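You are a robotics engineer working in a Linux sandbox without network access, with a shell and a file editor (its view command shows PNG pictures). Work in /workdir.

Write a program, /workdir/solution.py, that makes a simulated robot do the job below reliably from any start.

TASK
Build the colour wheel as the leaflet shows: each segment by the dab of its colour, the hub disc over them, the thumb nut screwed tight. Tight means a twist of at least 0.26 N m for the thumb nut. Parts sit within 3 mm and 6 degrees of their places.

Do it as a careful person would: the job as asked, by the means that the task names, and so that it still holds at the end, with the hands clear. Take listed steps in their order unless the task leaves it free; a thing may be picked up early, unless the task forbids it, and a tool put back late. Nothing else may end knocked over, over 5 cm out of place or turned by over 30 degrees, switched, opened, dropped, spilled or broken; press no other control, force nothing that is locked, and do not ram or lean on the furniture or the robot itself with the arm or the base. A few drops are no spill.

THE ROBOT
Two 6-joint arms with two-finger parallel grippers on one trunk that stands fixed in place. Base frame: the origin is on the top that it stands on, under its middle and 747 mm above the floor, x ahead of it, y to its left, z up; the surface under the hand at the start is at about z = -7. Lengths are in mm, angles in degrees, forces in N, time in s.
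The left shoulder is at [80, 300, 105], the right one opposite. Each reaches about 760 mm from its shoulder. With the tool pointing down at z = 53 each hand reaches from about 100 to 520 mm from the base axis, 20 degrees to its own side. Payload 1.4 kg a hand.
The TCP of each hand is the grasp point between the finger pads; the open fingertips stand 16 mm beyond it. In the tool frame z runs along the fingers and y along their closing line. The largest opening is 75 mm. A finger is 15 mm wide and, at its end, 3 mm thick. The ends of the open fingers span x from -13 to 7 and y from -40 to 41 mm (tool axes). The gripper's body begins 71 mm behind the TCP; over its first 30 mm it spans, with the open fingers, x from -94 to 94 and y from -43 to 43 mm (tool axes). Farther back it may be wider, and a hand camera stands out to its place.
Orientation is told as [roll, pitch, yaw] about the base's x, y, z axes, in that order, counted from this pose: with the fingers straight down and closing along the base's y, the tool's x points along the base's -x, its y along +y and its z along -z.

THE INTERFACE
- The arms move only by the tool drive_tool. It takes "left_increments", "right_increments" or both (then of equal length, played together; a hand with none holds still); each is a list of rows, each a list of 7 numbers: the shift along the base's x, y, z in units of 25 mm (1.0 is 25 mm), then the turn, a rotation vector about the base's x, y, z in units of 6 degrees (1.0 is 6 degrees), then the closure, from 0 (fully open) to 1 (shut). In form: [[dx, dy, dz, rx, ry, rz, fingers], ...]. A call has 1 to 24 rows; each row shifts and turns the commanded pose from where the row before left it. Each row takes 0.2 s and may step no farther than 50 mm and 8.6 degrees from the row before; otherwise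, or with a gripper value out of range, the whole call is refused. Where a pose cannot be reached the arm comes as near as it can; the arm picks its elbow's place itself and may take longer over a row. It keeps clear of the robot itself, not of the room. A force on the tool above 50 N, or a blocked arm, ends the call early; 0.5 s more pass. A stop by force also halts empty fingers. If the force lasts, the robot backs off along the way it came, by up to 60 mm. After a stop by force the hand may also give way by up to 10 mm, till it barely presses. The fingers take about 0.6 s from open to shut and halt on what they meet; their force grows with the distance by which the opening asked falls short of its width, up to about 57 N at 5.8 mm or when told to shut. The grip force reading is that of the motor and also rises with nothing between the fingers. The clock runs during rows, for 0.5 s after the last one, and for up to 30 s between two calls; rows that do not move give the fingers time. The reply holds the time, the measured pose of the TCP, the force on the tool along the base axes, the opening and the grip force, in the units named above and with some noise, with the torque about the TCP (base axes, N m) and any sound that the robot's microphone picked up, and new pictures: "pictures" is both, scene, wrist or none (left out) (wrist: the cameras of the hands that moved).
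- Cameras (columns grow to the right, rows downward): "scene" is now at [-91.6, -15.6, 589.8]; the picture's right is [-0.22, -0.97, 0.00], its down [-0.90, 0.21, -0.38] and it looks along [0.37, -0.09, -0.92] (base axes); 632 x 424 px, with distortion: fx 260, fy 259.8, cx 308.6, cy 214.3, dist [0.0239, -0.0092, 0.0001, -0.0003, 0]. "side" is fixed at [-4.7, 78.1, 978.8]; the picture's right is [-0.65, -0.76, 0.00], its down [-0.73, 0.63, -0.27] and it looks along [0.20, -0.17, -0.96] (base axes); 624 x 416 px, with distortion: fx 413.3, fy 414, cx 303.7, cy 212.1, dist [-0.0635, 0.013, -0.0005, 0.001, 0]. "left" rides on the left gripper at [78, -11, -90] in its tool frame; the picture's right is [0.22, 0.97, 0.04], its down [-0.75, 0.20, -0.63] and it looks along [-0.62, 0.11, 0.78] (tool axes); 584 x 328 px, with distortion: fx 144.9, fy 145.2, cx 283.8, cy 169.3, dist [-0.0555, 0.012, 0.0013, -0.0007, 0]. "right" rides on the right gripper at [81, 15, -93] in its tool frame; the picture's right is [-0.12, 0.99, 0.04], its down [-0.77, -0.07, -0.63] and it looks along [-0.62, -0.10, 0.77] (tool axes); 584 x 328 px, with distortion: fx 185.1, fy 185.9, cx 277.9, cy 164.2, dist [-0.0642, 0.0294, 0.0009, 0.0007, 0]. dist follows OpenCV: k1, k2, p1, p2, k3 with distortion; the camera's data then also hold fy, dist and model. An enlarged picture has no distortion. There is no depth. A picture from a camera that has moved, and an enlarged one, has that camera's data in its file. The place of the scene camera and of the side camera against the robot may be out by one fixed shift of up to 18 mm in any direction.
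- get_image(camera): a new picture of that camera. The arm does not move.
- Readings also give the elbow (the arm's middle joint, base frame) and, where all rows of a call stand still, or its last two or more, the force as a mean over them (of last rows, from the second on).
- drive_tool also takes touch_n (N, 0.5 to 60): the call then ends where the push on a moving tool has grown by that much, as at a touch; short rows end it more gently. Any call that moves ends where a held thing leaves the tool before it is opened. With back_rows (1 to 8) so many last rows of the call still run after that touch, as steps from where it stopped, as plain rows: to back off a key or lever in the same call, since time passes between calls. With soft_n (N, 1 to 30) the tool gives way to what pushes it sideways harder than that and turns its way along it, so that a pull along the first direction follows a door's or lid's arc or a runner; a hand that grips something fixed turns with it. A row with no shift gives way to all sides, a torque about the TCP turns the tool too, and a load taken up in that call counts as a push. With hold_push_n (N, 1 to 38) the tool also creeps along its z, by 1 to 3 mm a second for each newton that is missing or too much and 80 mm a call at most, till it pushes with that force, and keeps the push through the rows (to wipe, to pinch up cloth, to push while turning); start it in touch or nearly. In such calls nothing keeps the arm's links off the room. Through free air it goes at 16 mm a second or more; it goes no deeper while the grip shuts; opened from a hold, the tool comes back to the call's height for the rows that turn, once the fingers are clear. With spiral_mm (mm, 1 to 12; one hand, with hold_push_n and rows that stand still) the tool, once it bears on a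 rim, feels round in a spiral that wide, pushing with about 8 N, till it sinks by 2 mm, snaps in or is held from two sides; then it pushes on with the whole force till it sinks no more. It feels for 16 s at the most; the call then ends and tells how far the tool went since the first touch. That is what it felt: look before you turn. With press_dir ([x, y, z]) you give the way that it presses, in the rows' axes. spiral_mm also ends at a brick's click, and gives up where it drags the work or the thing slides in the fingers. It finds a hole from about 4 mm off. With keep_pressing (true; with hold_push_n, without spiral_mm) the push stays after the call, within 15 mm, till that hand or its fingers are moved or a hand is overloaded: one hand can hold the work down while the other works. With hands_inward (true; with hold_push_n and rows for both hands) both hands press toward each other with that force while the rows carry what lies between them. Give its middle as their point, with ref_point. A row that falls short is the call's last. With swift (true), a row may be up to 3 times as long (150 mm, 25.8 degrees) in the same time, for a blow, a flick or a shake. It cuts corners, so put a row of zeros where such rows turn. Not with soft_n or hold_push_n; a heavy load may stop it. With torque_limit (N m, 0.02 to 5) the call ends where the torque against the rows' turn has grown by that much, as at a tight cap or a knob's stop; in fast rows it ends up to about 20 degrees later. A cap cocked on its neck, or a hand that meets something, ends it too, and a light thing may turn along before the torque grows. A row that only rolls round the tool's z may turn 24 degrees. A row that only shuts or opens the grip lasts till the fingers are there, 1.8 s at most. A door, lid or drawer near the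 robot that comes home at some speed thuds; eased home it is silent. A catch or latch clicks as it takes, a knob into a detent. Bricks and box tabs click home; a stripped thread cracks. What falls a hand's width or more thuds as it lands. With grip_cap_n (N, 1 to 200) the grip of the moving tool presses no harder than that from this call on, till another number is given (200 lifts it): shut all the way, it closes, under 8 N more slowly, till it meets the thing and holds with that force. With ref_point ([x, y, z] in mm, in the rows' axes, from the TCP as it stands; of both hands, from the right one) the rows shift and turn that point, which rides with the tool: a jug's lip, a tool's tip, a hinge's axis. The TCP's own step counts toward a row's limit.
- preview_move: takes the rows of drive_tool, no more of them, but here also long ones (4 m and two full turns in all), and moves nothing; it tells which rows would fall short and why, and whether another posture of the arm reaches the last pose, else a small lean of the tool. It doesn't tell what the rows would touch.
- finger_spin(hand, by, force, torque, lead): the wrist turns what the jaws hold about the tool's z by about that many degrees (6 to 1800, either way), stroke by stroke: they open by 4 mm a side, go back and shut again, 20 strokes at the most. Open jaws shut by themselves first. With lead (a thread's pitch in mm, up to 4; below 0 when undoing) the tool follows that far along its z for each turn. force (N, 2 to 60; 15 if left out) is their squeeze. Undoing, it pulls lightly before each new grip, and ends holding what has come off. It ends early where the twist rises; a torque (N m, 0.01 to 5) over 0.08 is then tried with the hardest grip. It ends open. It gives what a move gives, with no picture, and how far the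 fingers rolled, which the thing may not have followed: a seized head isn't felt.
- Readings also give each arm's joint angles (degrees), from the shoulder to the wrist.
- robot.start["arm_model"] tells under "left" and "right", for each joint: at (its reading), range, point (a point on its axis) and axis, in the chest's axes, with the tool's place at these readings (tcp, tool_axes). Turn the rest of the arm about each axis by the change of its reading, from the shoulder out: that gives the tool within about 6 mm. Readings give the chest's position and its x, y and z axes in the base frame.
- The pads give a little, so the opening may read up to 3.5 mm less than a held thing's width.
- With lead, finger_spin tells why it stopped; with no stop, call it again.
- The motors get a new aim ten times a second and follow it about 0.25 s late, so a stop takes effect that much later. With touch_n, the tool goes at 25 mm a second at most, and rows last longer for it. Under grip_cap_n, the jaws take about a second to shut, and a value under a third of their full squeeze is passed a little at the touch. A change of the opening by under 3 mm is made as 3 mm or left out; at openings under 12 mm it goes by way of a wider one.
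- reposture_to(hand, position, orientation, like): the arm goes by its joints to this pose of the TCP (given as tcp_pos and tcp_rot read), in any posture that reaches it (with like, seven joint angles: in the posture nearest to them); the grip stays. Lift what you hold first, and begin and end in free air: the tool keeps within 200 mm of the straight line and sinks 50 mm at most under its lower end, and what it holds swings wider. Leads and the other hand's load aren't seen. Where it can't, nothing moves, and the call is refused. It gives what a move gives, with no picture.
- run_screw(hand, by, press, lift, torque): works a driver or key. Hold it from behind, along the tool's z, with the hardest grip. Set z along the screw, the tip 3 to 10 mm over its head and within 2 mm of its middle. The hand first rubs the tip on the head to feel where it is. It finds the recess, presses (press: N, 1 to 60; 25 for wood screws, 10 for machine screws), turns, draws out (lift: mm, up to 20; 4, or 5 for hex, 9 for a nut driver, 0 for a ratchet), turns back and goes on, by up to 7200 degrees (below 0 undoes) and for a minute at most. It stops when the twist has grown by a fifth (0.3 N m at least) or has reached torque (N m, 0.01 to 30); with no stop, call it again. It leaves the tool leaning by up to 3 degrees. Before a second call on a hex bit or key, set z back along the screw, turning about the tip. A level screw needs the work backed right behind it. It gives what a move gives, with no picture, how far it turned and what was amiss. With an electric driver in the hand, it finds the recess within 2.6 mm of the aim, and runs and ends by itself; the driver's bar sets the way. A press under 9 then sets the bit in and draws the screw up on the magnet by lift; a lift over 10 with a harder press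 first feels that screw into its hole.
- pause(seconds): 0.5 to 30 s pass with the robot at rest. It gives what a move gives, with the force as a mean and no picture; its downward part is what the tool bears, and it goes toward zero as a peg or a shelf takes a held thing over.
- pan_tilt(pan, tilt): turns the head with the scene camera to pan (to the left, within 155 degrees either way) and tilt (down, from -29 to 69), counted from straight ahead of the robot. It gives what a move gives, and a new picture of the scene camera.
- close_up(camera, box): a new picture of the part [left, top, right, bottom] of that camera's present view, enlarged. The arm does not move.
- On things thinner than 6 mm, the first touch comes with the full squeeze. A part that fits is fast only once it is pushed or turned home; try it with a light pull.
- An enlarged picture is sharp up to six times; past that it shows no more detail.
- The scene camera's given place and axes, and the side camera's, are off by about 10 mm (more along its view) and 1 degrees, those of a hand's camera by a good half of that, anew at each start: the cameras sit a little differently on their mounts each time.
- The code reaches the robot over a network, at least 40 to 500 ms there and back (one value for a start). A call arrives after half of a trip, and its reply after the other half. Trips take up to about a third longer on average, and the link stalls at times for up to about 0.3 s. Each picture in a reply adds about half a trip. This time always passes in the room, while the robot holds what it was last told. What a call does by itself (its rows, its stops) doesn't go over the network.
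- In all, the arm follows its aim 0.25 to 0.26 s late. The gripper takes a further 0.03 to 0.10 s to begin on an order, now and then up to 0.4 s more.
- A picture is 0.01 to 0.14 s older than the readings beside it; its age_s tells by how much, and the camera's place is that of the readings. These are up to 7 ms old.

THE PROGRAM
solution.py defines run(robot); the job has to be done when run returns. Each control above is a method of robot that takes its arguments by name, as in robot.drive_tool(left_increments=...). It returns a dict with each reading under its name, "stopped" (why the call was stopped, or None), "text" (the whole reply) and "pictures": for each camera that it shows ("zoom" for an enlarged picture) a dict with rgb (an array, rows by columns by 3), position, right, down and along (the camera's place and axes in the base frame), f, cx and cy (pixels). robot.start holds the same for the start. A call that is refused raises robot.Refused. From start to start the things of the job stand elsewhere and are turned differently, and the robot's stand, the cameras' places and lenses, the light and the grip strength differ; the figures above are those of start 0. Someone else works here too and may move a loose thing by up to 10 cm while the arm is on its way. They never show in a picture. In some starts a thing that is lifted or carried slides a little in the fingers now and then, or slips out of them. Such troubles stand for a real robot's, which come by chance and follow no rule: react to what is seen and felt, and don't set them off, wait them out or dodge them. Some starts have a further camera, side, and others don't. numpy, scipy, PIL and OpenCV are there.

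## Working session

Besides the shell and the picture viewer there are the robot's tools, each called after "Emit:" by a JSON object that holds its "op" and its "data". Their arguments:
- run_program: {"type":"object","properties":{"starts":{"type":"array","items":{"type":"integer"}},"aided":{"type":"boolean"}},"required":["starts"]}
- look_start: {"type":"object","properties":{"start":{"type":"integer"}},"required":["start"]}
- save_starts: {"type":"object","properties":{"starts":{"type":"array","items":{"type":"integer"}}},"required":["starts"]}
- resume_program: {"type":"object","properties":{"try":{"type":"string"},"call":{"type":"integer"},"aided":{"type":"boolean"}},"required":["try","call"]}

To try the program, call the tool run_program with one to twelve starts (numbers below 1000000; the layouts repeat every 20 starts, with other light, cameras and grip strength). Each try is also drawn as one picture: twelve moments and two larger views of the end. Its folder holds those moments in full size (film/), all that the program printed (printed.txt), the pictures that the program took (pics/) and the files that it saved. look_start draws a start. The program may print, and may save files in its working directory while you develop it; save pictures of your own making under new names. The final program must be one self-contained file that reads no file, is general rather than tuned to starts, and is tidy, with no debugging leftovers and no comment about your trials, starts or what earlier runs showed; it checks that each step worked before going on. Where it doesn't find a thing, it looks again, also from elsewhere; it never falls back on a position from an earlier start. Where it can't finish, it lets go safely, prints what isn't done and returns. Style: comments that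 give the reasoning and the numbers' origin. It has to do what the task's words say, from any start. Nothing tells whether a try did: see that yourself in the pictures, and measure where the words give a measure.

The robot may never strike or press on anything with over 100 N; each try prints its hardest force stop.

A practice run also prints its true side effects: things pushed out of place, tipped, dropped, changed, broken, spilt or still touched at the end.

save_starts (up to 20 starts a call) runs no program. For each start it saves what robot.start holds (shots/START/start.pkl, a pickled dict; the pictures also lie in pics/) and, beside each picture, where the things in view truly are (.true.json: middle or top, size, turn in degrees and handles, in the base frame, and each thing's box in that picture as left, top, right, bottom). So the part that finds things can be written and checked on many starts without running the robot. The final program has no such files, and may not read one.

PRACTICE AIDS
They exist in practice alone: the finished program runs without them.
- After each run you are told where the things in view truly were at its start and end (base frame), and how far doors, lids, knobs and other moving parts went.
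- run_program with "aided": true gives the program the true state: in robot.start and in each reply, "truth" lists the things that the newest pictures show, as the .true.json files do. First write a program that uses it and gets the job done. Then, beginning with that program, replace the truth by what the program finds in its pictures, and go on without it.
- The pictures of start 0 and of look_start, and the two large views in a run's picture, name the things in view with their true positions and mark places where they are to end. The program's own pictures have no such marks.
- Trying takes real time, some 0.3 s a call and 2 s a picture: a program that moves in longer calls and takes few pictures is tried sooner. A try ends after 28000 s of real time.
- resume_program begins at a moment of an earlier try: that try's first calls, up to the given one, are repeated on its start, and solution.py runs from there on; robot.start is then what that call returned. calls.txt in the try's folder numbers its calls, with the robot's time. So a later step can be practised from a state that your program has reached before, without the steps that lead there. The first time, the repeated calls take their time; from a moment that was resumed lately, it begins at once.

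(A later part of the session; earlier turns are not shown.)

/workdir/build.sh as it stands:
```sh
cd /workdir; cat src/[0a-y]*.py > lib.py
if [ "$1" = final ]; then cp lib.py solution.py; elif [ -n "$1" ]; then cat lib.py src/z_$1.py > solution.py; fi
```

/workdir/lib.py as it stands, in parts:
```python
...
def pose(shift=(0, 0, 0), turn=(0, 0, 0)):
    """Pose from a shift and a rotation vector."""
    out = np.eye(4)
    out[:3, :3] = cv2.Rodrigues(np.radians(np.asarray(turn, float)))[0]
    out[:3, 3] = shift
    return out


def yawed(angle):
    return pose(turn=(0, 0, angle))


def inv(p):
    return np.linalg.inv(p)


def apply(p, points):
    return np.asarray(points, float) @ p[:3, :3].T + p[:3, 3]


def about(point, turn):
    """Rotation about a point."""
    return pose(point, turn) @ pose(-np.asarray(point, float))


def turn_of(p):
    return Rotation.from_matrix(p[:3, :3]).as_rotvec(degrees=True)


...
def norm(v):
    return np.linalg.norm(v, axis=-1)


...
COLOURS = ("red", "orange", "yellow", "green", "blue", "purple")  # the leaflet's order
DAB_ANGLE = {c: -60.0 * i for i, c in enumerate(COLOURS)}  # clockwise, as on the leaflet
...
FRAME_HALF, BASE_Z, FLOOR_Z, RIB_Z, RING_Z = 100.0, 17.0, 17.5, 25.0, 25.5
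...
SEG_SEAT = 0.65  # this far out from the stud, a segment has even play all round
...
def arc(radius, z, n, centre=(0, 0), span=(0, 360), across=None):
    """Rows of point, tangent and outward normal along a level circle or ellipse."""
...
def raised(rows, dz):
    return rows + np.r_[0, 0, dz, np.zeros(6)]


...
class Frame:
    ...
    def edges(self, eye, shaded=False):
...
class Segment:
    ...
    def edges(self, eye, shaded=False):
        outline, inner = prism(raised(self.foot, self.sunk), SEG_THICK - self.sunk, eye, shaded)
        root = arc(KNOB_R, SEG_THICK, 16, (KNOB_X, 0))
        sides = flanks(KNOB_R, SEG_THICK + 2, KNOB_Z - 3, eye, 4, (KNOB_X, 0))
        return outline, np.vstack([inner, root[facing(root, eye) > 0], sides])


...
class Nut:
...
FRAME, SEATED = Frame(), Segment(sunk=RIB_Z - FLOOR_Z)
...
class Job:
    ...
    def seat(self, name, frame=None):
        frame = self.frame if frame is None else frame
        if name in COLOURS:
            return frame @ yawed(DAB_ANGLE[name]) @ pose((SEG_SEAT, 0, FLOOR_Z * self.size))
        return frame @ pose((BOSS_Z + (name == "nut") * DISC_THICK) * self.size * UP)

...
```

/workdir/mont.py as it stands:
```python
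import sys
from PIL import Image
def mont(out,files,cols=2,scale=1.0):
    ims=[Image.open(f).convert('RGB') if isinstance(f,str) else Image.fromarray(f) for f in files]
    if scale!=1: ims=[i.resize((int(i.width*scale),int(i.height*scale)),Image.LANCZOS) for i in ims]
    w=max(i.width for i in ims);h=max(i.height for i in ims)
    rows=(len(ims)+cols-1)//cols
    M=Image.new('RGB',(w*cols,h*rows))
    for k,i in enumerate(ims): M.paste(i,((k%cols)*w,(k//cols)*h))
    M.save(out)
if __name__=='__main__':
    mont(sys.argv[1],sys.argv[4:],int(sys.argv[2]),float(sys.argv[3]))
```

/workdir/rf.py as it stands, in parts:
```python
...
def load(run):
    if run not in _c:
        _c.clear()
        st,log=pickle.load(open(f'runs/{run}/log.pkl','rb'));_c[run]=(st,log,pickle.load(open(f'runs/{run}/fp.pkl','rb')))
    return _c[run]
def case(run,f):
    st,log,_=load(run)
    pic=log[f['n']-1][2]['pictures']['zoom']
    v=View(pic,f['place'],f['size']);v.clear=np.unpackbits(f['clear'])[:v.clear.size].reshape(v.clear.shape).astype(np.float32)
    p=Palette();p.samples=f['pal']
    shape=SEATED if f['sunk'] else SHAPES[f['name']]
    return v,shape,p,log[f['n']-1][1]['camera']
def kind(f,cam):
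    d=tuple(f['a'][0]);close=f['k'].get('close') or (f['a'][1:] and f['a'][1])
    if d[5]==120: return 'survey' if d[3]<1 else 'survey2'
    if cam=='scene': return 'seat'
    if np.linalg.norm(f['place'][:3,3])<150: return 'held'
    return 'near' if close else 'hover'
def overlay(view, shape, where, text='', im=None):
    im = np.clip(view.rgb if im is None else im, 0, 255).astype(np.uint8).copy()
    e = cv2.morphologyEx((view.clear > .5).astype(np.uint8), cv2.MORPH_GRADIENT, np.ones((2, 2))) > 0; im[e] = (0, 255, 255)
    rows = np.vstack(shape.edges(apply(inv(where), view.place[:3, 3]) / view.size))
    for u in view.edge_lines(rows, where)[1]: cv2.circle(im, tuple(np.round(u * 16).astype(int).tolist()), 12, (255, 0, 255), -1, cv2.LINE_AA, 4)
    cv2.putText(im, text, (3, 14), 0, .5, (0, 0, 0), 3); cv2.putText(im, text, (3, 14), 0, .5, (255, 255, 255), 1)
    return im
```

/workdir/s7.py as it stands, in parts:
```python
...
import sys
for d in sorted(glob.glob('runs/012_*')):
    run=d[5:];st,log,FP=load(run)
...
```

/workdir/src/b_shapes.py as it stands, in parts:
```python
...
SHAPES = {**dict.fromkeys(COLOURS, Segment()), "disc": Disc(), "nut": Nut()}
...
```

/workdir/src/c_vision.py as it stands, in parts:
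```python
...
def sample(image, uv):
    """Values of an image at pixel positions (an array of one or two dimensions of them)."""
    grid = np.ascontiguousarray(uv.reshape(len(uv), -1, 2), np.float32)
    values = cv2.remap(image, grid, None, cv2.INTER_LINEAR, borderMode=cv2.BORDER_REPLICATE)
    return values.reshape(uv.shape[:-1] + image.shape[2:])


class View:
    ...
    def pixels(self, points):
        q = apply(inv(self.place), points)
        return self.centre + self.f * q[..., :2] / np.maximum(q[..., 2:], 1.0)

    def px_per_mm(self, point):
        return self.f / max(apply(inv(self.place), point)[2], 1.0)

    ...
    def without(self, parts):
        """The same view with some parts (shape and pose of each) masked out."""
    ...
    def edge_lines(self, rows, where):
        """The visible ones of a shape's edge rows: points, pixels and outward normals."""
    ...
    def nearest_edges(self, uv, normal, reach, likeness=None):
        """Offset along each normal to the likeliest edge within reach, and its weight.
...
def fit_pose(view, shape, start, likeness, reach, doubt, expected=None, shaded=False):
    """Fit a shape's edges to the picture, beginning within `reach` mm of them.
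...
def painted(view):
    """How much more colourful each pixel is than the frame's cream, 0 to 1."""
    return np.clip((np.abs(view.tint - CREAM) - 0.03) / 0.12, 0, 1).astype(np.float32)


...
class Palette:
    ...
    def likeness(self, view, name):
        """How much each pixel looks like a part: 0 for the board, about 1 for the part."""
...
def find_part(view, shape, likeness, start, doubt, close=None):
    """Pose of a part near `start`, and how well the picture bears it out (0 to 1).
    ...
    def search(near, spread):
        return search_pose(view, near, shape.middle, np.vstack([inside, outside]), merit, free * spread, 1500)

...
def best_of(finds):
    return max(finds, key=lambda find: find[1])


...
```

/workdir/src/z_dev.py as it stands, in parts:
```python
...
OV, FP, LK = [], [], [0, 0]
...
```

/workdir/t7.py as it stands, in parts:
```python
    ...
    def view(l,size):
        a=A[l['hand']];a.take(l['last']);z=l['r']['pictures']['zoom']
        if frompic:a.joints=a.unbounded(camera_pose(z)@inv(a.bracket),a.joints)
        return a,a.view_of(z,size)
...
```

View /tmp/a.png

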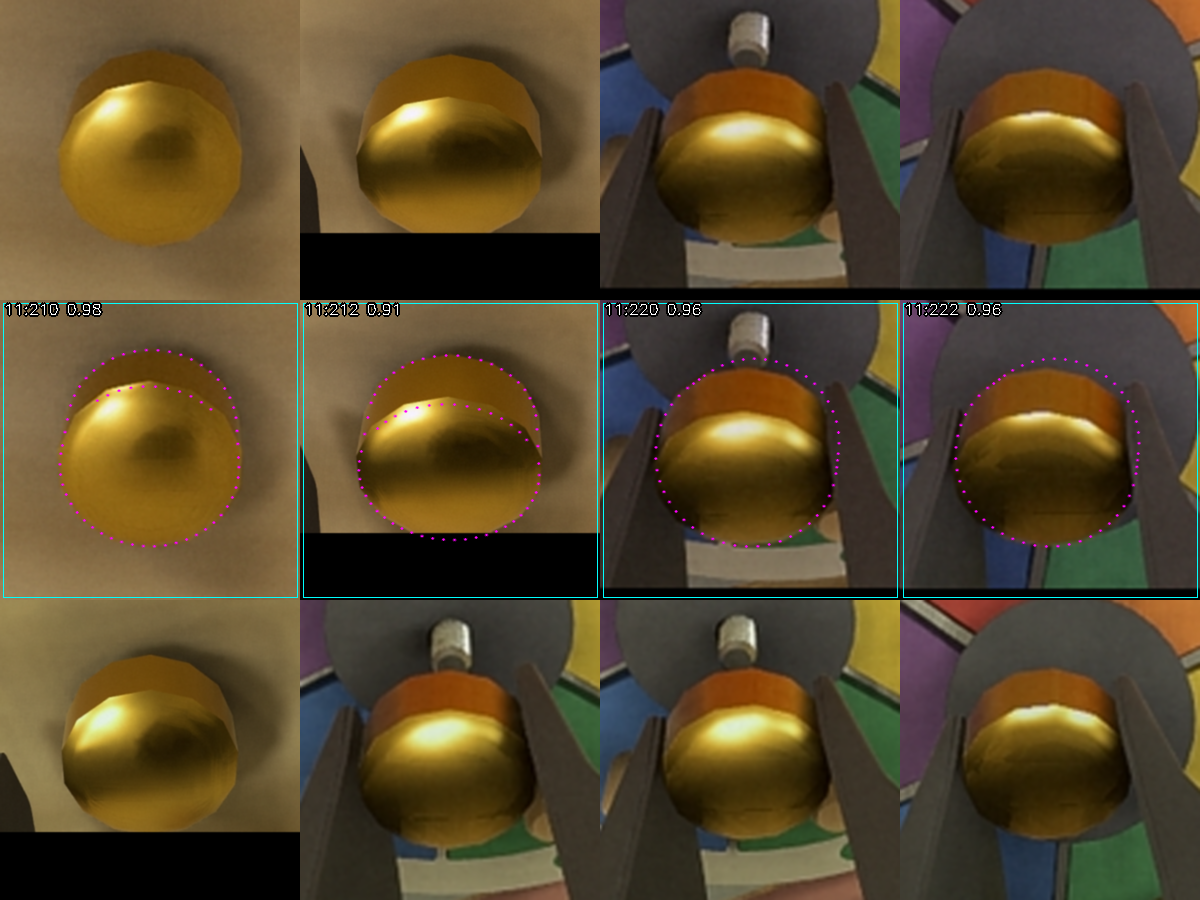

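```bash
cd /workdir && sed -i 's/^NUT_R, NUT_Z, COLLAR_R, COLLAR_Z = .*/NUT_R, NUT_Z, COLLAR_R, COLLAR_Z = 13.9, 19.7, 8.5, 9.4/' src/b_shapes.py && sh build.sh && cat > s8.py <<'EOF'
# held fits: how far from the start
from rf import *
import sys
for d in sorted(glob.glob(f'runs/{sys.argv[1]}_*')):
    run=d[5:];st,log,FP=load(run);o=[]
    for f in FP:
        if kind(f,log[f['n']-1][1]['camera'])!='held':continue
        sh=SHAPES[f['name']];w,s=f['out'];dd=apply(w,sh.handle)-apply(f['start'],sh.handle);t=turn_of(w@inv(f['start']))
        if np.abs(dd).max()>1.8 or np.abs(t).max()>2.5:o.append(f"{f['n']}{f['name'][:3]} {s:.2f} {dd.round(1)}{t.round(0)}")
    print(run,*o,sep='\n   ')
EOF
python3 s8.py 012; python3 s5.py 012 hover,near
```

```text
012_start10
   188yel 0.96 [ 4.4 -0.  -2.4][ 0. -1.  1.]
012_start11
   220nut 0.96 [ 0.4  1.2 -1.4][  0. -28.   0.]
   284nut 1.00 [ 1.2  1.5 -3.2][  0. -24.  -0.]
012_start14
012_start15
   108yel 0.98 [-4.9 -0.1  4.1][ 0. -1.  1.]
   155blu 0.96 [ 0.7  0.2 -2.8][0. 1. 0.]
   203yel 1.00 [-1.8  0.2  1.8][-0. -0.  1.]
   251dis 0.89 [-3.3  0.  -1.1][ 0.  0. -0.]
012_start17
   160gre 0.98 [-5.2 -0.2  3.4][ 0. -0. -1.]
   285nut 1.00 [ 0.5  1.3 -3.1][  0. -26.   0.]
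   363nut 0.93 [ 0.8  1.3 -3.6][  0. -26.   0.]
012_start25
   192dis 0.93 [-0.5  0.1  4.8][ 0. -0.  0.]
012_start3
   69ora 0.97 [ 1.2 -0.1 -2.4][-0. -0. -0.]
   139gre 0.98 [-5.2 -0.2  2.7][ 0. -1. -1.]
   248nut 0.99 [-1.1 -0.1  0.6][ 0. -3. -0.]
012_start32
   168pur 0.96 [ 1.8 -0.1  0.5][ 0.  0. -0.]
012_start36
   218nut 1.00 [ 0.5  1.4 -3.8][  0. -26.  -0.]
012_start6
   225nut 0.00 [-6.3  0.6 -0.9][ -0. -42.  -0.]
   243nut 1.00 [-0.6  1.4 -4. ][  0. -27.  -0.]
   318nut 0.93 [-0.2 -0.1 -2.1][ 0.  2. -0.]
012_start7
012_start8
('hover', 'disc') 12 sup 0.99 0.95(14:184 dis) 0.97(36:182 dis) 0.99(6:189 dis) | dz -2.9 sd 1.00 -0.8(32:189 dis) -4.6(6:189 dis) -4.5(15:243 dis) -1.9(25:183 dis) -2.1(10:205 dis) -3.4(11:182 dis)
('hover', 'nut') 32 sup 0.96 0.27(11:310 nut) 0.29(32:297 nut) 0.30(11:333 nut) | dz 2.2 sd 2.35 -4.3(17:424 nut) -2.8(32:283 nut) -1.5(32:262 nut) 5.5(6:307 nut) -1.1(11:317 nut) 5.3(6:215 nut)
('hover', 'seg') 82 sup 1.00 0.83(3:131 gre) 0.90(17:223 gre) 0.93(15:217 yel) | dz 1.9 sd 3.98 18.8(15:100 yel) 14.6(15:194 yel) 13.6(3:131 gre) 13.4(15:217 yel) 12.9(17:151 gre) 10.1(10:178 yel)
('near', 'disc') 12 sup 1.00 0.97(36:184 dis) 0.98(10:207 dis) 0.99(7:192 dis) | dz 0.1 sd 0.10 -0.1(8:199 dis) 0.2(14:186 dis) 0.2(36:184 dis) -0.1(15:245 dis) -0.1(3:210 dis) 0.1(32:191 dis)
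('near', 'nut') 17 sup 0.94 0.90(36:212 nut) 0.90(6:309 nut) 0.91(6:217 nut) | dz -1.4 sd 0.36 -0.5(8:223 nut) -2.0(17:354 nut) -1.8(6:309 nut) -1.1(15:271 nut) -1.8(25:212 nut) -1.8(36:212 nut)
('near', 'seg') 80 sup 1.00 0.78(3:133 gre) 0.81(15:219 yel) 0.81(15:102 yel) | dz 0.2 sd 0.45 2.7(25:107 gre) 2.6(11:62 ora) 2.0(6:61 ora) -0.2(8:168 pur) -0.2(3:133 gre) -0.1(10:180 yel)
19.126856327056885
```

```bash
cd /workdir && sed -i 's/^NUT_R, NUT_Z, COLLAR_R, COLLAR_Z = .*/NUT_R, NUT_Z, COLLAR_R, COLLAR_Z = 14.3, 19.7, 8.5, 9.1/' src/b_shapes.py && sh build.sh && python3 s5.py 012 hover,near | grep nut; for r in 10 11 25; do grep -A12 'grasp nut' runs/012_start$r/trace.txt | cut -c1-170 | head -14; done
```

```text
('hover', 'nut') 32 sup 0.96 0.27(32:262 nut) 0.27(11:317 nut) 0.27(11:310 nut) | dz -0.1 sd 2.31 5.8(11:333 nut) 4.8(32:276 nut) -3.8(32:283 nut) 3.3(17:410 nut) -3.4(11:340 nut) 3.2(17:417 nut)
('near', 'nut') 17 sup 0.98 0.90(6:237 nut) 0.93(3:238 nut) 0.94(10:233 nut) | dz 2.2 sd 0.46 1.0(8:223 nut) 1.3(14:214 nut) 2.8(7:218 nut) 2.7(15:271 nut) 1.8(17:354 nut) 2.6(11:212 nut)
[229] grasp nut right
[230]    move r 2 [-1.1  2.6  2.1] [ 0.8 -0.4 -0.1] F [-0.2  0.3  0.2] T [ 2 -2  0] op 47.0 0.0 q46 [71. -1.] True
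[231]   part Nut 0.98 [  97.4 -272.6    0.1][ 0.1 -0.   2.1] from start [-0.7 -0.6  1.7] [ 0.1 -0.1 -0. ]
[232]    move r 3 [ 1.8 -0.1 -1.8] [-0.1  0.2  0.2] F [ 0.4 -0.1  0.4] T [ 2 -1 -1] op 47.0 0.0 q46 [60. -1.] True
[233]   part Nut 0.91 [  98.1 -273.1    0.1][ 0.1 -0.   2.1] from start [ 0.7 -0.5 -0. ] [ 0.  0. -0.]
[234]    move r 1 [ 0.1 -0.1 -1.1] [ 0.1 -0.  -0.2] F [1.5 0.4 0.6] T [-2  1  3] op 47.0 0.0 q46 [59. -1.] True
[235]    move r 0 F [-1.1  0.8  0.5] T [ 0 -3  4] op 26.7 35.1 q46 [59. -1.] True
[235] screw_nut nut right
[235] onto_stud nut right
[235] lift nut right
[236]    move r 2 [ 1.5 -0.3 -5.4] [-0.2  0.5 -0.1] F [-0.8  1.  -1. ] T [ 0 -4 -5] op 26.7 35.3 q46 [72. -1.] True
[237]    move r 1 [-0.3  0.9  5.7] [ 0.1  0.7 -0.5] F [-0.1 -0.4 -0.7] T [ 4 -1  2] op 26.5 33.8 q46 [  75. -101.] True
[238]   part Nut 0.87 held [ 0.2 -0.  17.7] from start [ 0.7 -0.   0.9] [ 0.   0.3 -0. ]
[208] grasp nut right
[209]    move r 2 [0.4 1.  2.2] [ 0.4 -0.3 -0.2] F [0.4 0.1 0.9] T [3 1 2] op 47.6 0.2 q46 [73.  2.] True
[210]   part Nut 0.98 [ 112.6 -235.8   -2. ][-0.   0.1  4.3] from start [ 0.6  0.4 -0.3] [-0.1  0.1  0. ]
[211]    move r 3 [-0.6  0.6  1. ] [ 0.3 -0.  -0.4] F [-0.2 -0.6  0.5] T [5 2 2] op 47.6 0.1 q46 [62.  2.] True
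[212]   part Nut 0.91 [ 113.2 -235.4   -2. ][-0.   0.1  4.3] from start [ 0.6  0.4 -0. ] [-0.  0.  0.]
[213]    move r 1 [-0.4  0.1 -0.1] [-0.  -0.2  0. ] F [-1.   0.   0.5] T [ 2  3 -2] op 47.6 0.1 q46 [60.  2.] True
[214]    move r 1 [-0.9 -0.4 -1.1] [-0.2  0.4 -0.1] F [-2.  -0.6 -0.8] T [ 5 -1  6] op 47.6 0.1 q46 [60.  2.] True
[215]    move r 1 [ 1.6  0.1 -0. ] [ 0.1 -0.3  0.3] F [2.7 0.4 0.7] T [ 0  5 -5] op 47.6 0.1 q46 [60.  2.] True
[216]    move r 1 [-1.2 -1.  -1.7] [-0.   0.4 -0. ] F [-2.6 -0.5 -0.2] T [-2 -5  3] op 47.6 0.0 q46 [60.  2.] True
[217]    move r 0 F [0.2 0.6 1.9] T [-2  1 -1] op 28.0 36.0 q46 [60.  2.] True
[217] screw_nut nut right
[217] onto_stud nut right
[217] lift nut right
--
[208] grasp nut right
[209]    move r 2 [-1.1 -0.2  2.4] [ 0.4 -0.1 -0.2] F [3.  1.5 0.7] T [ 3 -5  0] op 47.8 0.1 q46 [73.  1.] True
[210]   part Nut 0.98 [  96.6 -221.    -0.1][ 0.1 -0.  -3.1] from start [ 0.8 -2.6  1.1] [ 0. -0.  0.]
[211]    move r 3 [0.  1.5 1.7] [0.2 0.2 0.1] F [-0.9  0.   0.5] T [-2  3  0] op 47.8 0.1 q46 [63.  0.] True
[212]   part Nut 0.97 [  96.9 -221.3   -0.1][ 0.1  0.  -3.1] from start [ 0.3 -0.2 -0. ] [-0.  0. -0.]
[213]    move r 1 [0.2 0.3 0. ] [-0.1 -0.1  0. ] F [ 0.4  1.5 -0.2] T [2 1 0] op 47.8 0.1 q46 [61.  0.] True
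[214]    move r 1 [-0.2  0.4 -0.1] [-0.  -0.  -0.1] F [ 0.4 -0.5  0.1] T [3 2 2] op 47.8 0.0 q46 [61.  0.] True
[215]    move r 1 [-0.   0.3  0.1] [-0.  -0.1 -0. ] F [-0.3 -0.1  1.2] T [ 2 -3  0] op 47.8 0.0 q46 [61.  0.] True
[216]    move r 0 F [ 0.4 -0.3  2.3] T [-2  1  0] op 25.7 32.8 q46 [61.  0.] True
[216] screw_nut nut right
[216] onto_stud nut right
[216] lift nut right
[217]    move r 2 [ 0.2  0.7 -6.6] [-0.3  0.5 -0. ] F [ 0.   0.8 -0.9] T [ 1 -2 -1] op 25.7 33.2 q46 [73.  0.] True
```

```bash
cd /workdir && cat > s6.py <<'EOF'
from rf import *
C=[]
for d in sorted(glob.glob('runs/012_*')):
    run=d[5:];st,log,FP=load(run);got=set()
    import re
    for f in FP:
        k=kind(f,log[f['n']-1][1]['camera'])
        if f['name']=='nut' and k in('near','hover') and f['out'][1]>.8 and k not in got:
            l=[l for l in open(d+'/trace.txt') if l.startswith(f"[{f['n']}]   part")][0]
            z=float(re.search(r'\d\.\d\d \[(.*?)\]',l)[1].split()[2])
            got.add(k);v,sh,p,cam=case(run,f);C.append((v,p.likeness(v,'nut'),f['out'][0],k,f['out'][0][2,3]-z))
for R,cz in ((14,9.3),(14.2,9.2),(14.4,9),(14.4,8.7),(14.4,9.3)):
    L.COLLAR_Z=cz;L.NUT_Z=19.7;L.NUT_R=R;sh=Nut();sh.foot=arc(R,cz,48);out=[]
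    for v,lk,w0,k,z0 in C:
        w,s=L.find_part(v,sh,lk,w0,(5,5,8,.02,.02,1))
        e=sh.edges(apply(inv(w),v.place[:3,3])/v.size);r=[]
        for rows in e:
            p,uv,n=v.edge_lines(rows,w);o,wt=v.nearest_edges(uv,n,1.2*v.px_per_mm(w[:3,3]));r.append(np.median(o[wt>0])/v.px_per_mm(w[:3,3]))
        out.append([s,*r,w[2,3]-z0])
    out=np.array(out);print(R,cz,out[0::2].mean(0),out[1::2].mean(0),out.std(0))
EOF
python3 s6.py
```

```text
14 9.3 [ 0.98 -0.01  0.01  0.63] [ 0.99  0.   -0.05  0.88] [0.01 0.02 0.07 1.18]
14.2 9.2 [ 0.98 -0.01 -0.01 -1.45] [ 0.99  0.   -0.06 -0.46] [0.01 0.01 0.06 1.28]
14.4 9 [ 0.98 -0.01 -0.   -3.62] [ 0.99  0.   -0.04 -1.89] [0.01 0.02 0.06 1.49]
14.4 8.7 [ 0.98 -0.02  0.06 -3.92] [ 0.99  0.    0.06 -2.22] [0.01 0.01 0.05 1.48]
14.4 9.3 [ 0.98 -0.01 -0.07 -3.29] [ 0.99  0.01 -0.15 -1.58] [0.01 0.01 0.08 1.48]
```

```bash
cd /workdir && sed -i 's/^NUT_R, NUT_Z, COLLAR_R, COLLAR_Z = .*/NUT_R, NUT_Z, COLLAR_R, COLLAR_Z = 14.05, 19.7, 8.5, 9.2/' src/b_shapes.py && sh build.sh && cat > s9.py <<'EOF'
# held nut: start from the first (grasp) pose, with and without a simulated slide
from rf import *
import sys
for d in sorted(glob.glob('runs/012_*')):
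    run=d[5:];st,log,FP=load(run);o=[];start=None;k0=None
    for f in FP:
        if f['name']!=sys.argv[1]:continue
        k=kind(f,log[f['n']-1][1]['camera'])
        if k=='held':
            if k0=='near': start=f['start'];cnt=0
            cnt+=1
            if cnt>2: continue
            v,sh,p,cam=case(run,f);lk=p.likeness(v,f['name']);s_=f"{f['n']}"
            ref=None
            for slide in ((0,0,0),(0,0,-5),(3,0,-3)):
                w,s=L.find_part(v,sh,lk,pose(slide)@start,eval(sys.argv[2]),close=(0.5, 0.2, 0.5, 0.05, 0.7, 0.7))
                dd=w[:3,3]-(start if ref is None else ref)[:3,3];t=turn_of(w@inv(start))
                if ref is None: ref=w
                s_+=f" | {s:.2f} {dd[0]:5.1f}{dd[1]:5.1f}{dd[2]:5.1f} {t[1]:4.0f}"
            print(run[9:],s_)
        k0=k
EOF
python3 s9.py nut "(4,1,4,0.3,1.5,10)"
```

```text
10 238 | 0.98   1.5  0.0  1.1   -0 | 1.00   0.7  0.2 -0.6    0 | 1.00   0.8  0.2 -0.6    0
10 240 | 0.96   1.4  0.1  1.0   -0 | 1.00   1.0  0.2 -0.9    0 | 0.98   1.0  0.3 -0.9    0
11 220 | 0.96   3.5  0.3  0.3    1 | 0.99   0.2 -0.0 -0.2    1 | 1.00   0.2  0.0 -0.2    1
11 222 | 1.00   2.8  0.1  0.9    0 | 1.00   0.2  0.0 -0.2    0 | 1.00   0.3  0.0 -0.3    0
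11 284 | 0.95   0.9 -0.1  0.4    0 | 0.97   1.9  0.2 -1.6    1 | 1.00   2.5  0.2 -2.7    1
11 286 | 1.00   1.0 -0.1  0.4   -0 | 1.00   1.2  0.2 -1.1    1 | 0.99   2.3  0.2 -2.6    0
14 222 | 0.98   0.7  0.1  0.3   -0 | 1.00   1.1  0.1 -1.0    0 | 0.95   2.4  0.1 -2.9    0
14 224 | 0.97   0.7  0.1  0.3   -0 | 1.00   1.1  0.1 -1.0    0 | 0.91   2.6  0.0 -2.6    1
15 277 | 0.94   0.8 -0.0  0.3    0 | 0.97   1.2  0.1 -1.0    1 | 0.97   2.5  0.1 -2.8    1
15 279 | 1.00   0.7 -0.0  0.1   -0 | 1.00   1.5  0.3 -1.4    1 | 0.98   2.5  0.2 -2.5    1
17 283 | 1.00   0.6 -0.0  0.1   -0 | 1.00   1.2  0.2 -1.1    0 | 0.96   2.5  0.1 -2.5    1
17 285 | 0.97   0.6 -0.0  0.1   -0 | 1.00   1.4  0.2 -1.3    0 | 0.96   2.6  0.1 -2.5    0
17 361 | 1.00  -0.0 -0.0 -0.6   -1 | 1.00   1.9  0.2 -1.9   -0 | 1.00   2.6  0.1 -2.5    0
17 363 | 0.96   0.0 -0.0 -0.5   -0 | 1.00   1.9  0.1 -2.1   -0 | 1.00   2.5  0.1 -2.6    0
25 219 | 0.00   3.2  1.7 -4.4   -7 | 0.00   2.7  0.5 -2.9   -6 | 0.00   0.5  0.3 -0.8   -8
25 221 | 0.00   1.5  1.4 -2.3   -7 | 0.97   0.6 -1.0 -1.1    0 | 0.00   2.5  0.9 -3.2   -7
3 246 | 1.00  -0.2  0.0 -0.8   -0 | 1.00   1.5  0.1 -1.5    0 | 1.00   2.5  0.1 -2.5    1
3 248 | 1.00   1.4  0.2 -2.7   -0 | 1.00  -0.0  0.0  0.0   -0 | 1.00   0.8 -0.1 -0.8    0
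32 235 | 1.00   0.8  0.0  0.3    0 | 1.00   1.4  0.2 -1.3    1 | 0.96   2.4  0.1 -2.7    1
32 237 | 1.00   0.8  0.1  0.3    0 | 0.98   1.4  0.2 -1.4    1 | 0.98   2.3  0.1 -2.7    1
36 218 | 1.00   0.6  0.0  0.2   -0 | 1.00   1.9  0.3 -1.9    1 | 1.00   2.6  0.1 -2.7    0
36 220 | 0.99   0.7  0.0  0.3   -0 | 1.00   1.1  0.2 -1.4   -0 | 1.00   2.4  0.1 -2.9    0
36 288 | 0.00   2.3  1.6 -2.7   -6 | 0.00   2.7  0.6 -3.6   -7 | 0.00   1.8  0.9 -2.9   -8
36 290 | 0.00   3.7  1.8 -4.1   -5 | 0.00   0.9  0.3 -1.7   -7 | 0.00   0.0  0.2 -1.0   -8
6 225 | 0.98  -0.4  0.1 -0.6    0 | 0.00   4.2  2.3 -5.4   -6 | 0.00   3.8  2.2 -6.0   -9
6 243 | 0.97   0.5  0.0 -0.1   -0 | 1.00   1.4  0.4 -1.6    1 | 0.95   2.3  0.1 -2.7    1
6 245 | 1.00   0.5  0.0  0.1   -0 | 1.00   1.0  0.3 -1.5    0 | 0.95   2.2  0.1 -2.8    0
6 318 | 0.87  -0.5 -0.0 -0.8   -0 | 0.94   1.8  0.2 -3.0   -0 | 0.91   2.2  0.1 -2.9    0
6 320 | 1.00   0.5  0.2 -2.5   -0 | 0.97   0.9 -0.0 -1.1   -0 | 0.92   1.2 -0.1 -1.2    0
7 225 | 0.93  -0.4  0.0 -0.9   -0 | 1.00   2.1  0.1 -2.2    1 | 1.00   2.5  0.0 -2.6    1
7 227 | 1.00   1.8  0.1 -3.4    0 | 1.00   0.2  0.0 -0.1    1 | 1.00   0.3 -0.0 -0.3    0
8 229 | 0.95   0.9  0.1  0.8    0 | 0.99   0.3  0.1 -0.2    1 | 0.99   0.3  0.1 -0.2    1
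8 231 | 0.99   0.9  0.1  0.7    0 | 0.99   0.3  0.1 -0.2    1 | 0.99   0.3  0.1 -0.2    1
```

```bash
cd /workdir && cat s2.py; rm -f /tmp/a.png; cat > s10.py <<'EOF'
# crops with likeness: s10.py px run:n ...
from rf import *
from mont import mont
import sys
ims=[];px=int(sys.argv[1]);lks=[]
for a in sys.argv[2:]:
    run,n=a.split(':');fs=[f for f in load(run)[2] if f['n']==int(n)];f=max(fs,key=lambda f:f['out'][1])
    v,sh,p,cam=case(run,f);w=f['start']
    c=v.pixels(apply(w,sh.middle));r=(28 if f['name']=='nut' else 55)*v.px_per_mm(apply(w,sh.middle));k=px/2/r
    M=np.array([[k,0,px/2-k*c[0]],[0,k,px/2-k*c[1]]])
    lk=p.likeness(v,f['name'])
    ims.append(cv2.warpAffine(overlay(v,sh,w),M,(px,px),flags=cv2.INTER_CUBIC))
    lks.append(cv2.warpAffine(np.repeat(np.clip(lk*128,0,255).astype(np.uint8)[...,None],3,2),M,(px,px)))
mont('/tmp/a.png',ims+lks,len(ims),1)
EOF
python3 s10.py 280 012_start25:219 012_start36:288 012_start6:225 012_start7:227 012_start3:246
```

```text
from rf import *
from mont import mont
import sys
ims=[]
for a in sys.argv[1:]:
    run,n=a.split(':');f=[f for f in load(run)[2] if f['n']==int(n)][0]
    v,sh,p,cam=case(run,f);lk=p.likeness(v,f['name']);w,s=find_part(v,sh,lk,f['start'],*f['a'],**f['k'])
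    print(a,s,f['out'][1],{k:x[0].round() for k,x in f['pal'].items() if k in('ring','board','orange','yellow')})
    ims+=[overlay(v,sh,w,f'{a} {s:.2f}'),np.repeat((lk*100).clip(0,255).astype(np.uint8)[...,None],3,2)]
mont('/tmp/a.png',ims,2,.8)
```

View /tmp/a.png

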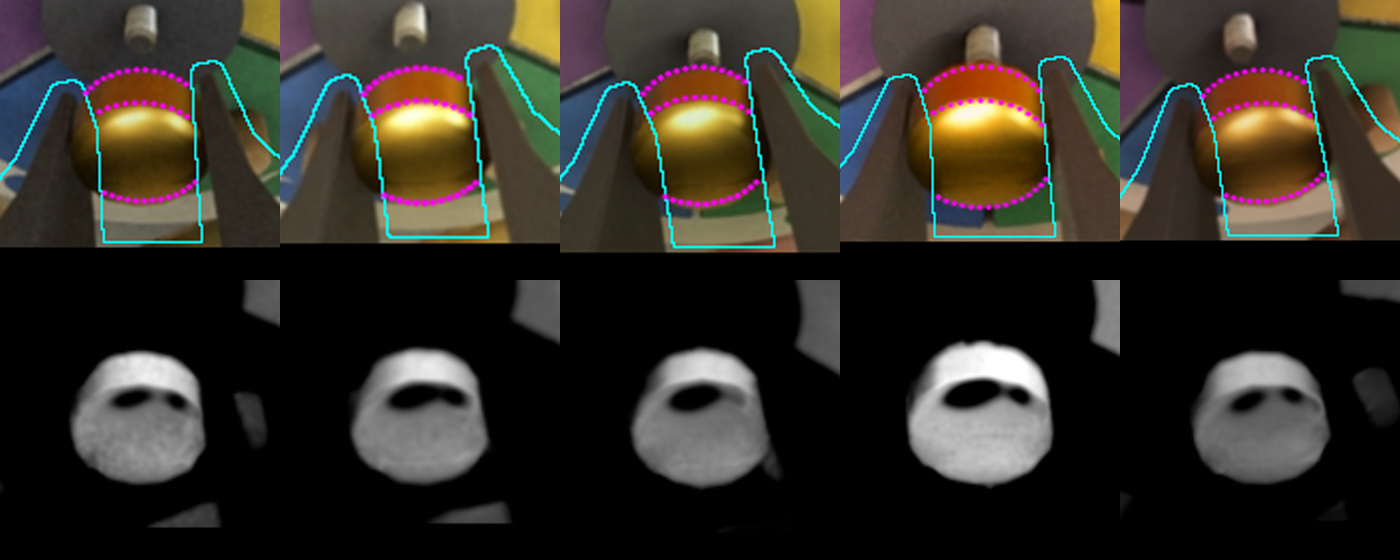

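```bash
cd /workdir && cat > s11.py <<'EOF'
# seat checks: near support for the true seat and for seats that are off
from rf import *
import sys,collections
def near(view,shape,likeness,start,close=(0.5, 0.5, 0.3, 0.5, 0.5, 0.7)):
    rim = shape.foot[::2].copy(); rim[:, 2] = shape.waist
    inside, outside = (rim[:, :3] + d * rim[:, 6:] for d in (-4, 5))
    def seen(points):
        uv = view.pixels(apply(start, points * view.size)); return sample(likeness, uv)[sample(view.clear, uv) > 0.5]
    own,ground=np.median(seen(inside)),np.median(seen(outside))
    if own<ground+.2: return 0,0
    sc=np.clip((likeness-ground)/(own-ground),0,1)
    free = np.array([1, 1, 1, 1, 1, 1 if shape.look_alike[1:] else 0.001])
    w,s=best_of(fit_pose(view,shape,start,sc,1.5,free*close,start,sh) for sh in (False,True))
    top=raised(shape.foot,2*shape.waist-2*shape.foot[0,2])[:,:3]*view.size
    return s,norm(view.pixels(apply(w,top))-view.pixels(apply(start,top))).max()/view.px_per_mm(start[:3,3])
R=collections.defaultdict(list)
for d in sorted(glob.glob('runs/012_*')):
    run=d[5:];st,log,FP=load(run)
    for f in FP:
        if kind(f,log[f['n']-1][1]['camera'])!='seat' or f['out'][1]<.1: continue
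        v,sh,p,cam=case(run,f);lk=p.likeness(v,f['name']);s0=f['start']
        r=[near(v,sh,lk,s) for s in (s0,pose((0,0,-8))@s0,pose((0,0,-4))@s0,s0@about((13,0,0),(0,7,0)),s0@about((79,0,0),(0,-7,0)),s0@about((0,0,0),(6,3.5,0)))]
        R[f['name']].append((run[9:],f['n'],f['out'][1],np.array(r)))
for k,v in R.items():
    a=np.array([x[3] for x in v])
    print(k,len(v),'true: sup min',[f'{x[0]}:{x[1]} {x[3][0,0]:.2f}' for x in sorted(v,key=lambda x:x[3][0,0])[:4]],'med %.2f'%np.median(a[:,0,0]),'off max %.2f'%a[:,0,1].max())
    print('    wrong sup med',np.median(a[:,1:,0],0),'max',a[:,1:,0].max(0),'off med',np.median(a[:,1:,1],0),'min',a[:,1:,1].min(0))
EOF
python3 s11.py
```

```text
red 24 true: sup min ['36:53 0.75', '36:173 0.77', '3:199 0.83', '17:217 0.84'] med 0.91 off max 1.14
    wrong sup med [0.61 0.64 0.53 0.8  0.64] max [0.66 0.73 0.57 0.86 0.7 ] off med [1.18 1.03 0.54 1.4  1.35] min [0.   0.72 0.21 1.12 0.67]
orange 24 true: sup min ['32:181 0.77', '36:74 0.83', '32:79 0.83', '25:175 0.83'] med 0.88 off max 1.20
    wrong sup med [0.46 0.68 0.4  0.61 0.6 ] max [0.66 0.93 0.63 0.76 0.81] off med [1.68 1.92 0.72 1.4  1.7 ] min [0.32 0.45 0.24 0.82 1.19]
yellow 29 true: sup min ['7:110 0.61', '25:100 0.61', '25:176 0.67', '15:97 0.67'] med 0.86 off max 1.51
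    wrong sup med [0.65 0.67 0.6  0.65 0.77] max [0.72 1.   0.72 0.72 0.88] off med [1.13 0.88 1.75 1.64 2.12] min [0.9  0.62 1.28 0.76 0.41]
green 27 true: sup min ['17:148 0.79', '17:170 0.80', '17:242 0.80', '3:128 0.81'] med 0.85 off max 1.26
    wrong sup med [0.48 0.69 0.73 0.51 0.64] max [0.69 0.78 0.78 0.62 0.74] off med [2.38 1.88 2.85 1.08 1.94] min [1.51 1.56 2.14 0.7  1.45]
blue 24 true: sup min ['25:149 0.79', '8:161 0.85', '10:200 0.88', '7:185 0.89'] med 0.95 off max 1.39
    wrong sup med [0.66 0.66 0.63 0.66 0.64] max [0.71 0.69 0.74 0.73 0.68] off med [1.19 0.91 1.9  1.75 1.48] min [0.98 0.7  1.36 0.93 1.04]
purple 24 true: sup min ['7:180 0.77', '7:186 0.78', '36:172 0.78', '36:178 0.79'] med 0.90 off max 1.16
    wrong sup med [0.45 0.7  0.43 0.66 0.54] max [0.54 0.98 0.63 0.78 0.66] off med [1.89 2.   1.16 1.75 1.16] min [1.19 1.62 0.31 1.05 0.79]
disc 12 true: sup min ['7:212 0.89', '15:265 0.95', '11:206 0.95', '10:227 0.96'] med 0.97 off max 0.79
    wrong sup med [0.5  0.92 0.59 0.32 0.65] max [0.55 0.96 0.63 0.45 0.74] off med [0.62 1.98 0.47 0.38 0.45] min [0.3  0.25 0.04 0.14 0.26]
nut 9 true: sup min ['7:327 0.93', '6:406 0.94', '10:332 0.94', '14:311 0.96'] med 0.96 off max 1.19
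    wrong sup med [0.38 0.95 0.31 0.64 0.64] max [0.49 0.99 0.48 0.68 0.7 ] off med [0.22 1.16 0.37 0.75 1.83] min [0.1  1.1  0.15 0.56 0.84]
```

```bash
cd /workdir && cat > s12.py <<'EOF'
# hand views of seated segments
from rf import *
from mont import mont
ims=[]
for d in sorted(glob.glob('runs/012_*')):
    run=d[5:];st,log,FP=load(run);seat=None
    for f in FP:
        k=kind(f,log[f['n']-1][1]['camera'])
        if k=='seat': seat=f['start'] if f['out'][1]>.3 else None
        if k=='hover' and seat is not None and f['name'] in COLOURS:
            v,sh,p,cam=case(run,f);lk=p.likeness(v,f['name'])
            S=yawed(DAB_ANGLE[f['name']]) @ pose((SEG_SEAT, 0, FLOOR_Z * v.size));fr=seat@inv(S)
            v2=v.without([(sh,seat)]);fr2,s2=fit_pose(v2,FRAME,fr,painted(v2),3,(1.5, 1.5, 1.5, 0.4, 0.4, 0.7))
            w,s=find_part(v,SEATED,lk,fr2@S,(3,3,3,5,5,4))
            e=inv(fr2@S)@w;o=apply(e,sh.foot[:,:3])-sh.foot[:,:3]
            print(run,f['n'],f['name'],'frame %.2f'%s2,(inv(fr)@fr2)[:3,3],'part %.2f'%s,o.mean(0),turn_of(e),'max',norm(o).max().round(1))
            ims.append(overlay(v,SEATED,w))
mont('/tmp/a.png',ims[:6],3,.7)
EOF
rm -f /tmp/a.png; python3 s12.py
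```

```text
012_start10 178 yellow frame 0.95 [ 0.06 -0.24  0.29] part 0.98 [ 1.16 -0.03  1.59] [-0.1  -0.31  0.32] max 2.2
012_start15 100 yellow frame 0.99 [-0.2  -0.01  0.4 ] part 0.98 [ 1.26 -0.11  2.55] [ 0.91  0.02 -0.33] max 3.5
012_start15 194 yellow frame 0.96 [-0.34 -0.23  0.54] part 0.99 [ 0.46  0.76 -0.14] [ 0.75  0.18 -0.  ] max 1.1
012_start15 217 yellow frame 0.94 [-0.56  0.09  0.78] part 0.98 [ 1.42 -0.27  2.24] [ 0.54 -2.07  0.36] max 3.6
012_start17 106 yellow frame 0.99 [-0.27  0.37  0.19] part 0.96 [ 1.87 -1.57  4.53] [ 3.11  0.44 -0.1 ] max 6.9
012_start17 151 green frame 0.97 [-0.76  0.61  0.26] part 0.98 [1.47 1.14 3.45] [-0.12 -0.23  0.2 ] max 4.1
012_start17 223 green frame 0.97 [-0.95 -0.93  0.15] part 0.96 [1.64 1.45 5.12] [-0.23  0.23 -0.01] max 5.7
012_start3 131 green frame 0.92 [-0.07 -0.48  0.2 ] part 0.98 [-1.16  2.02  3.27] [ 1.02  1.28 -0.5 ] max 4.9
```

View /tmp/a.png

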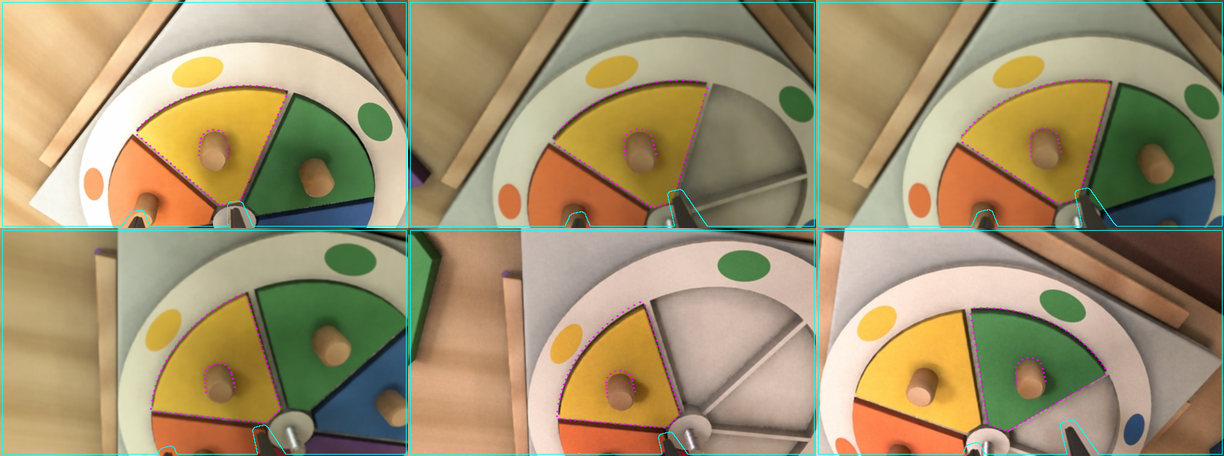

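```bash
cd /workdir && rm -f /tmp/a.png; python3 s10.py 280 012_start7:110 012_start15:97 012_start17:148 012_start36:53 012_start32:181
```

```text
(no output)
```

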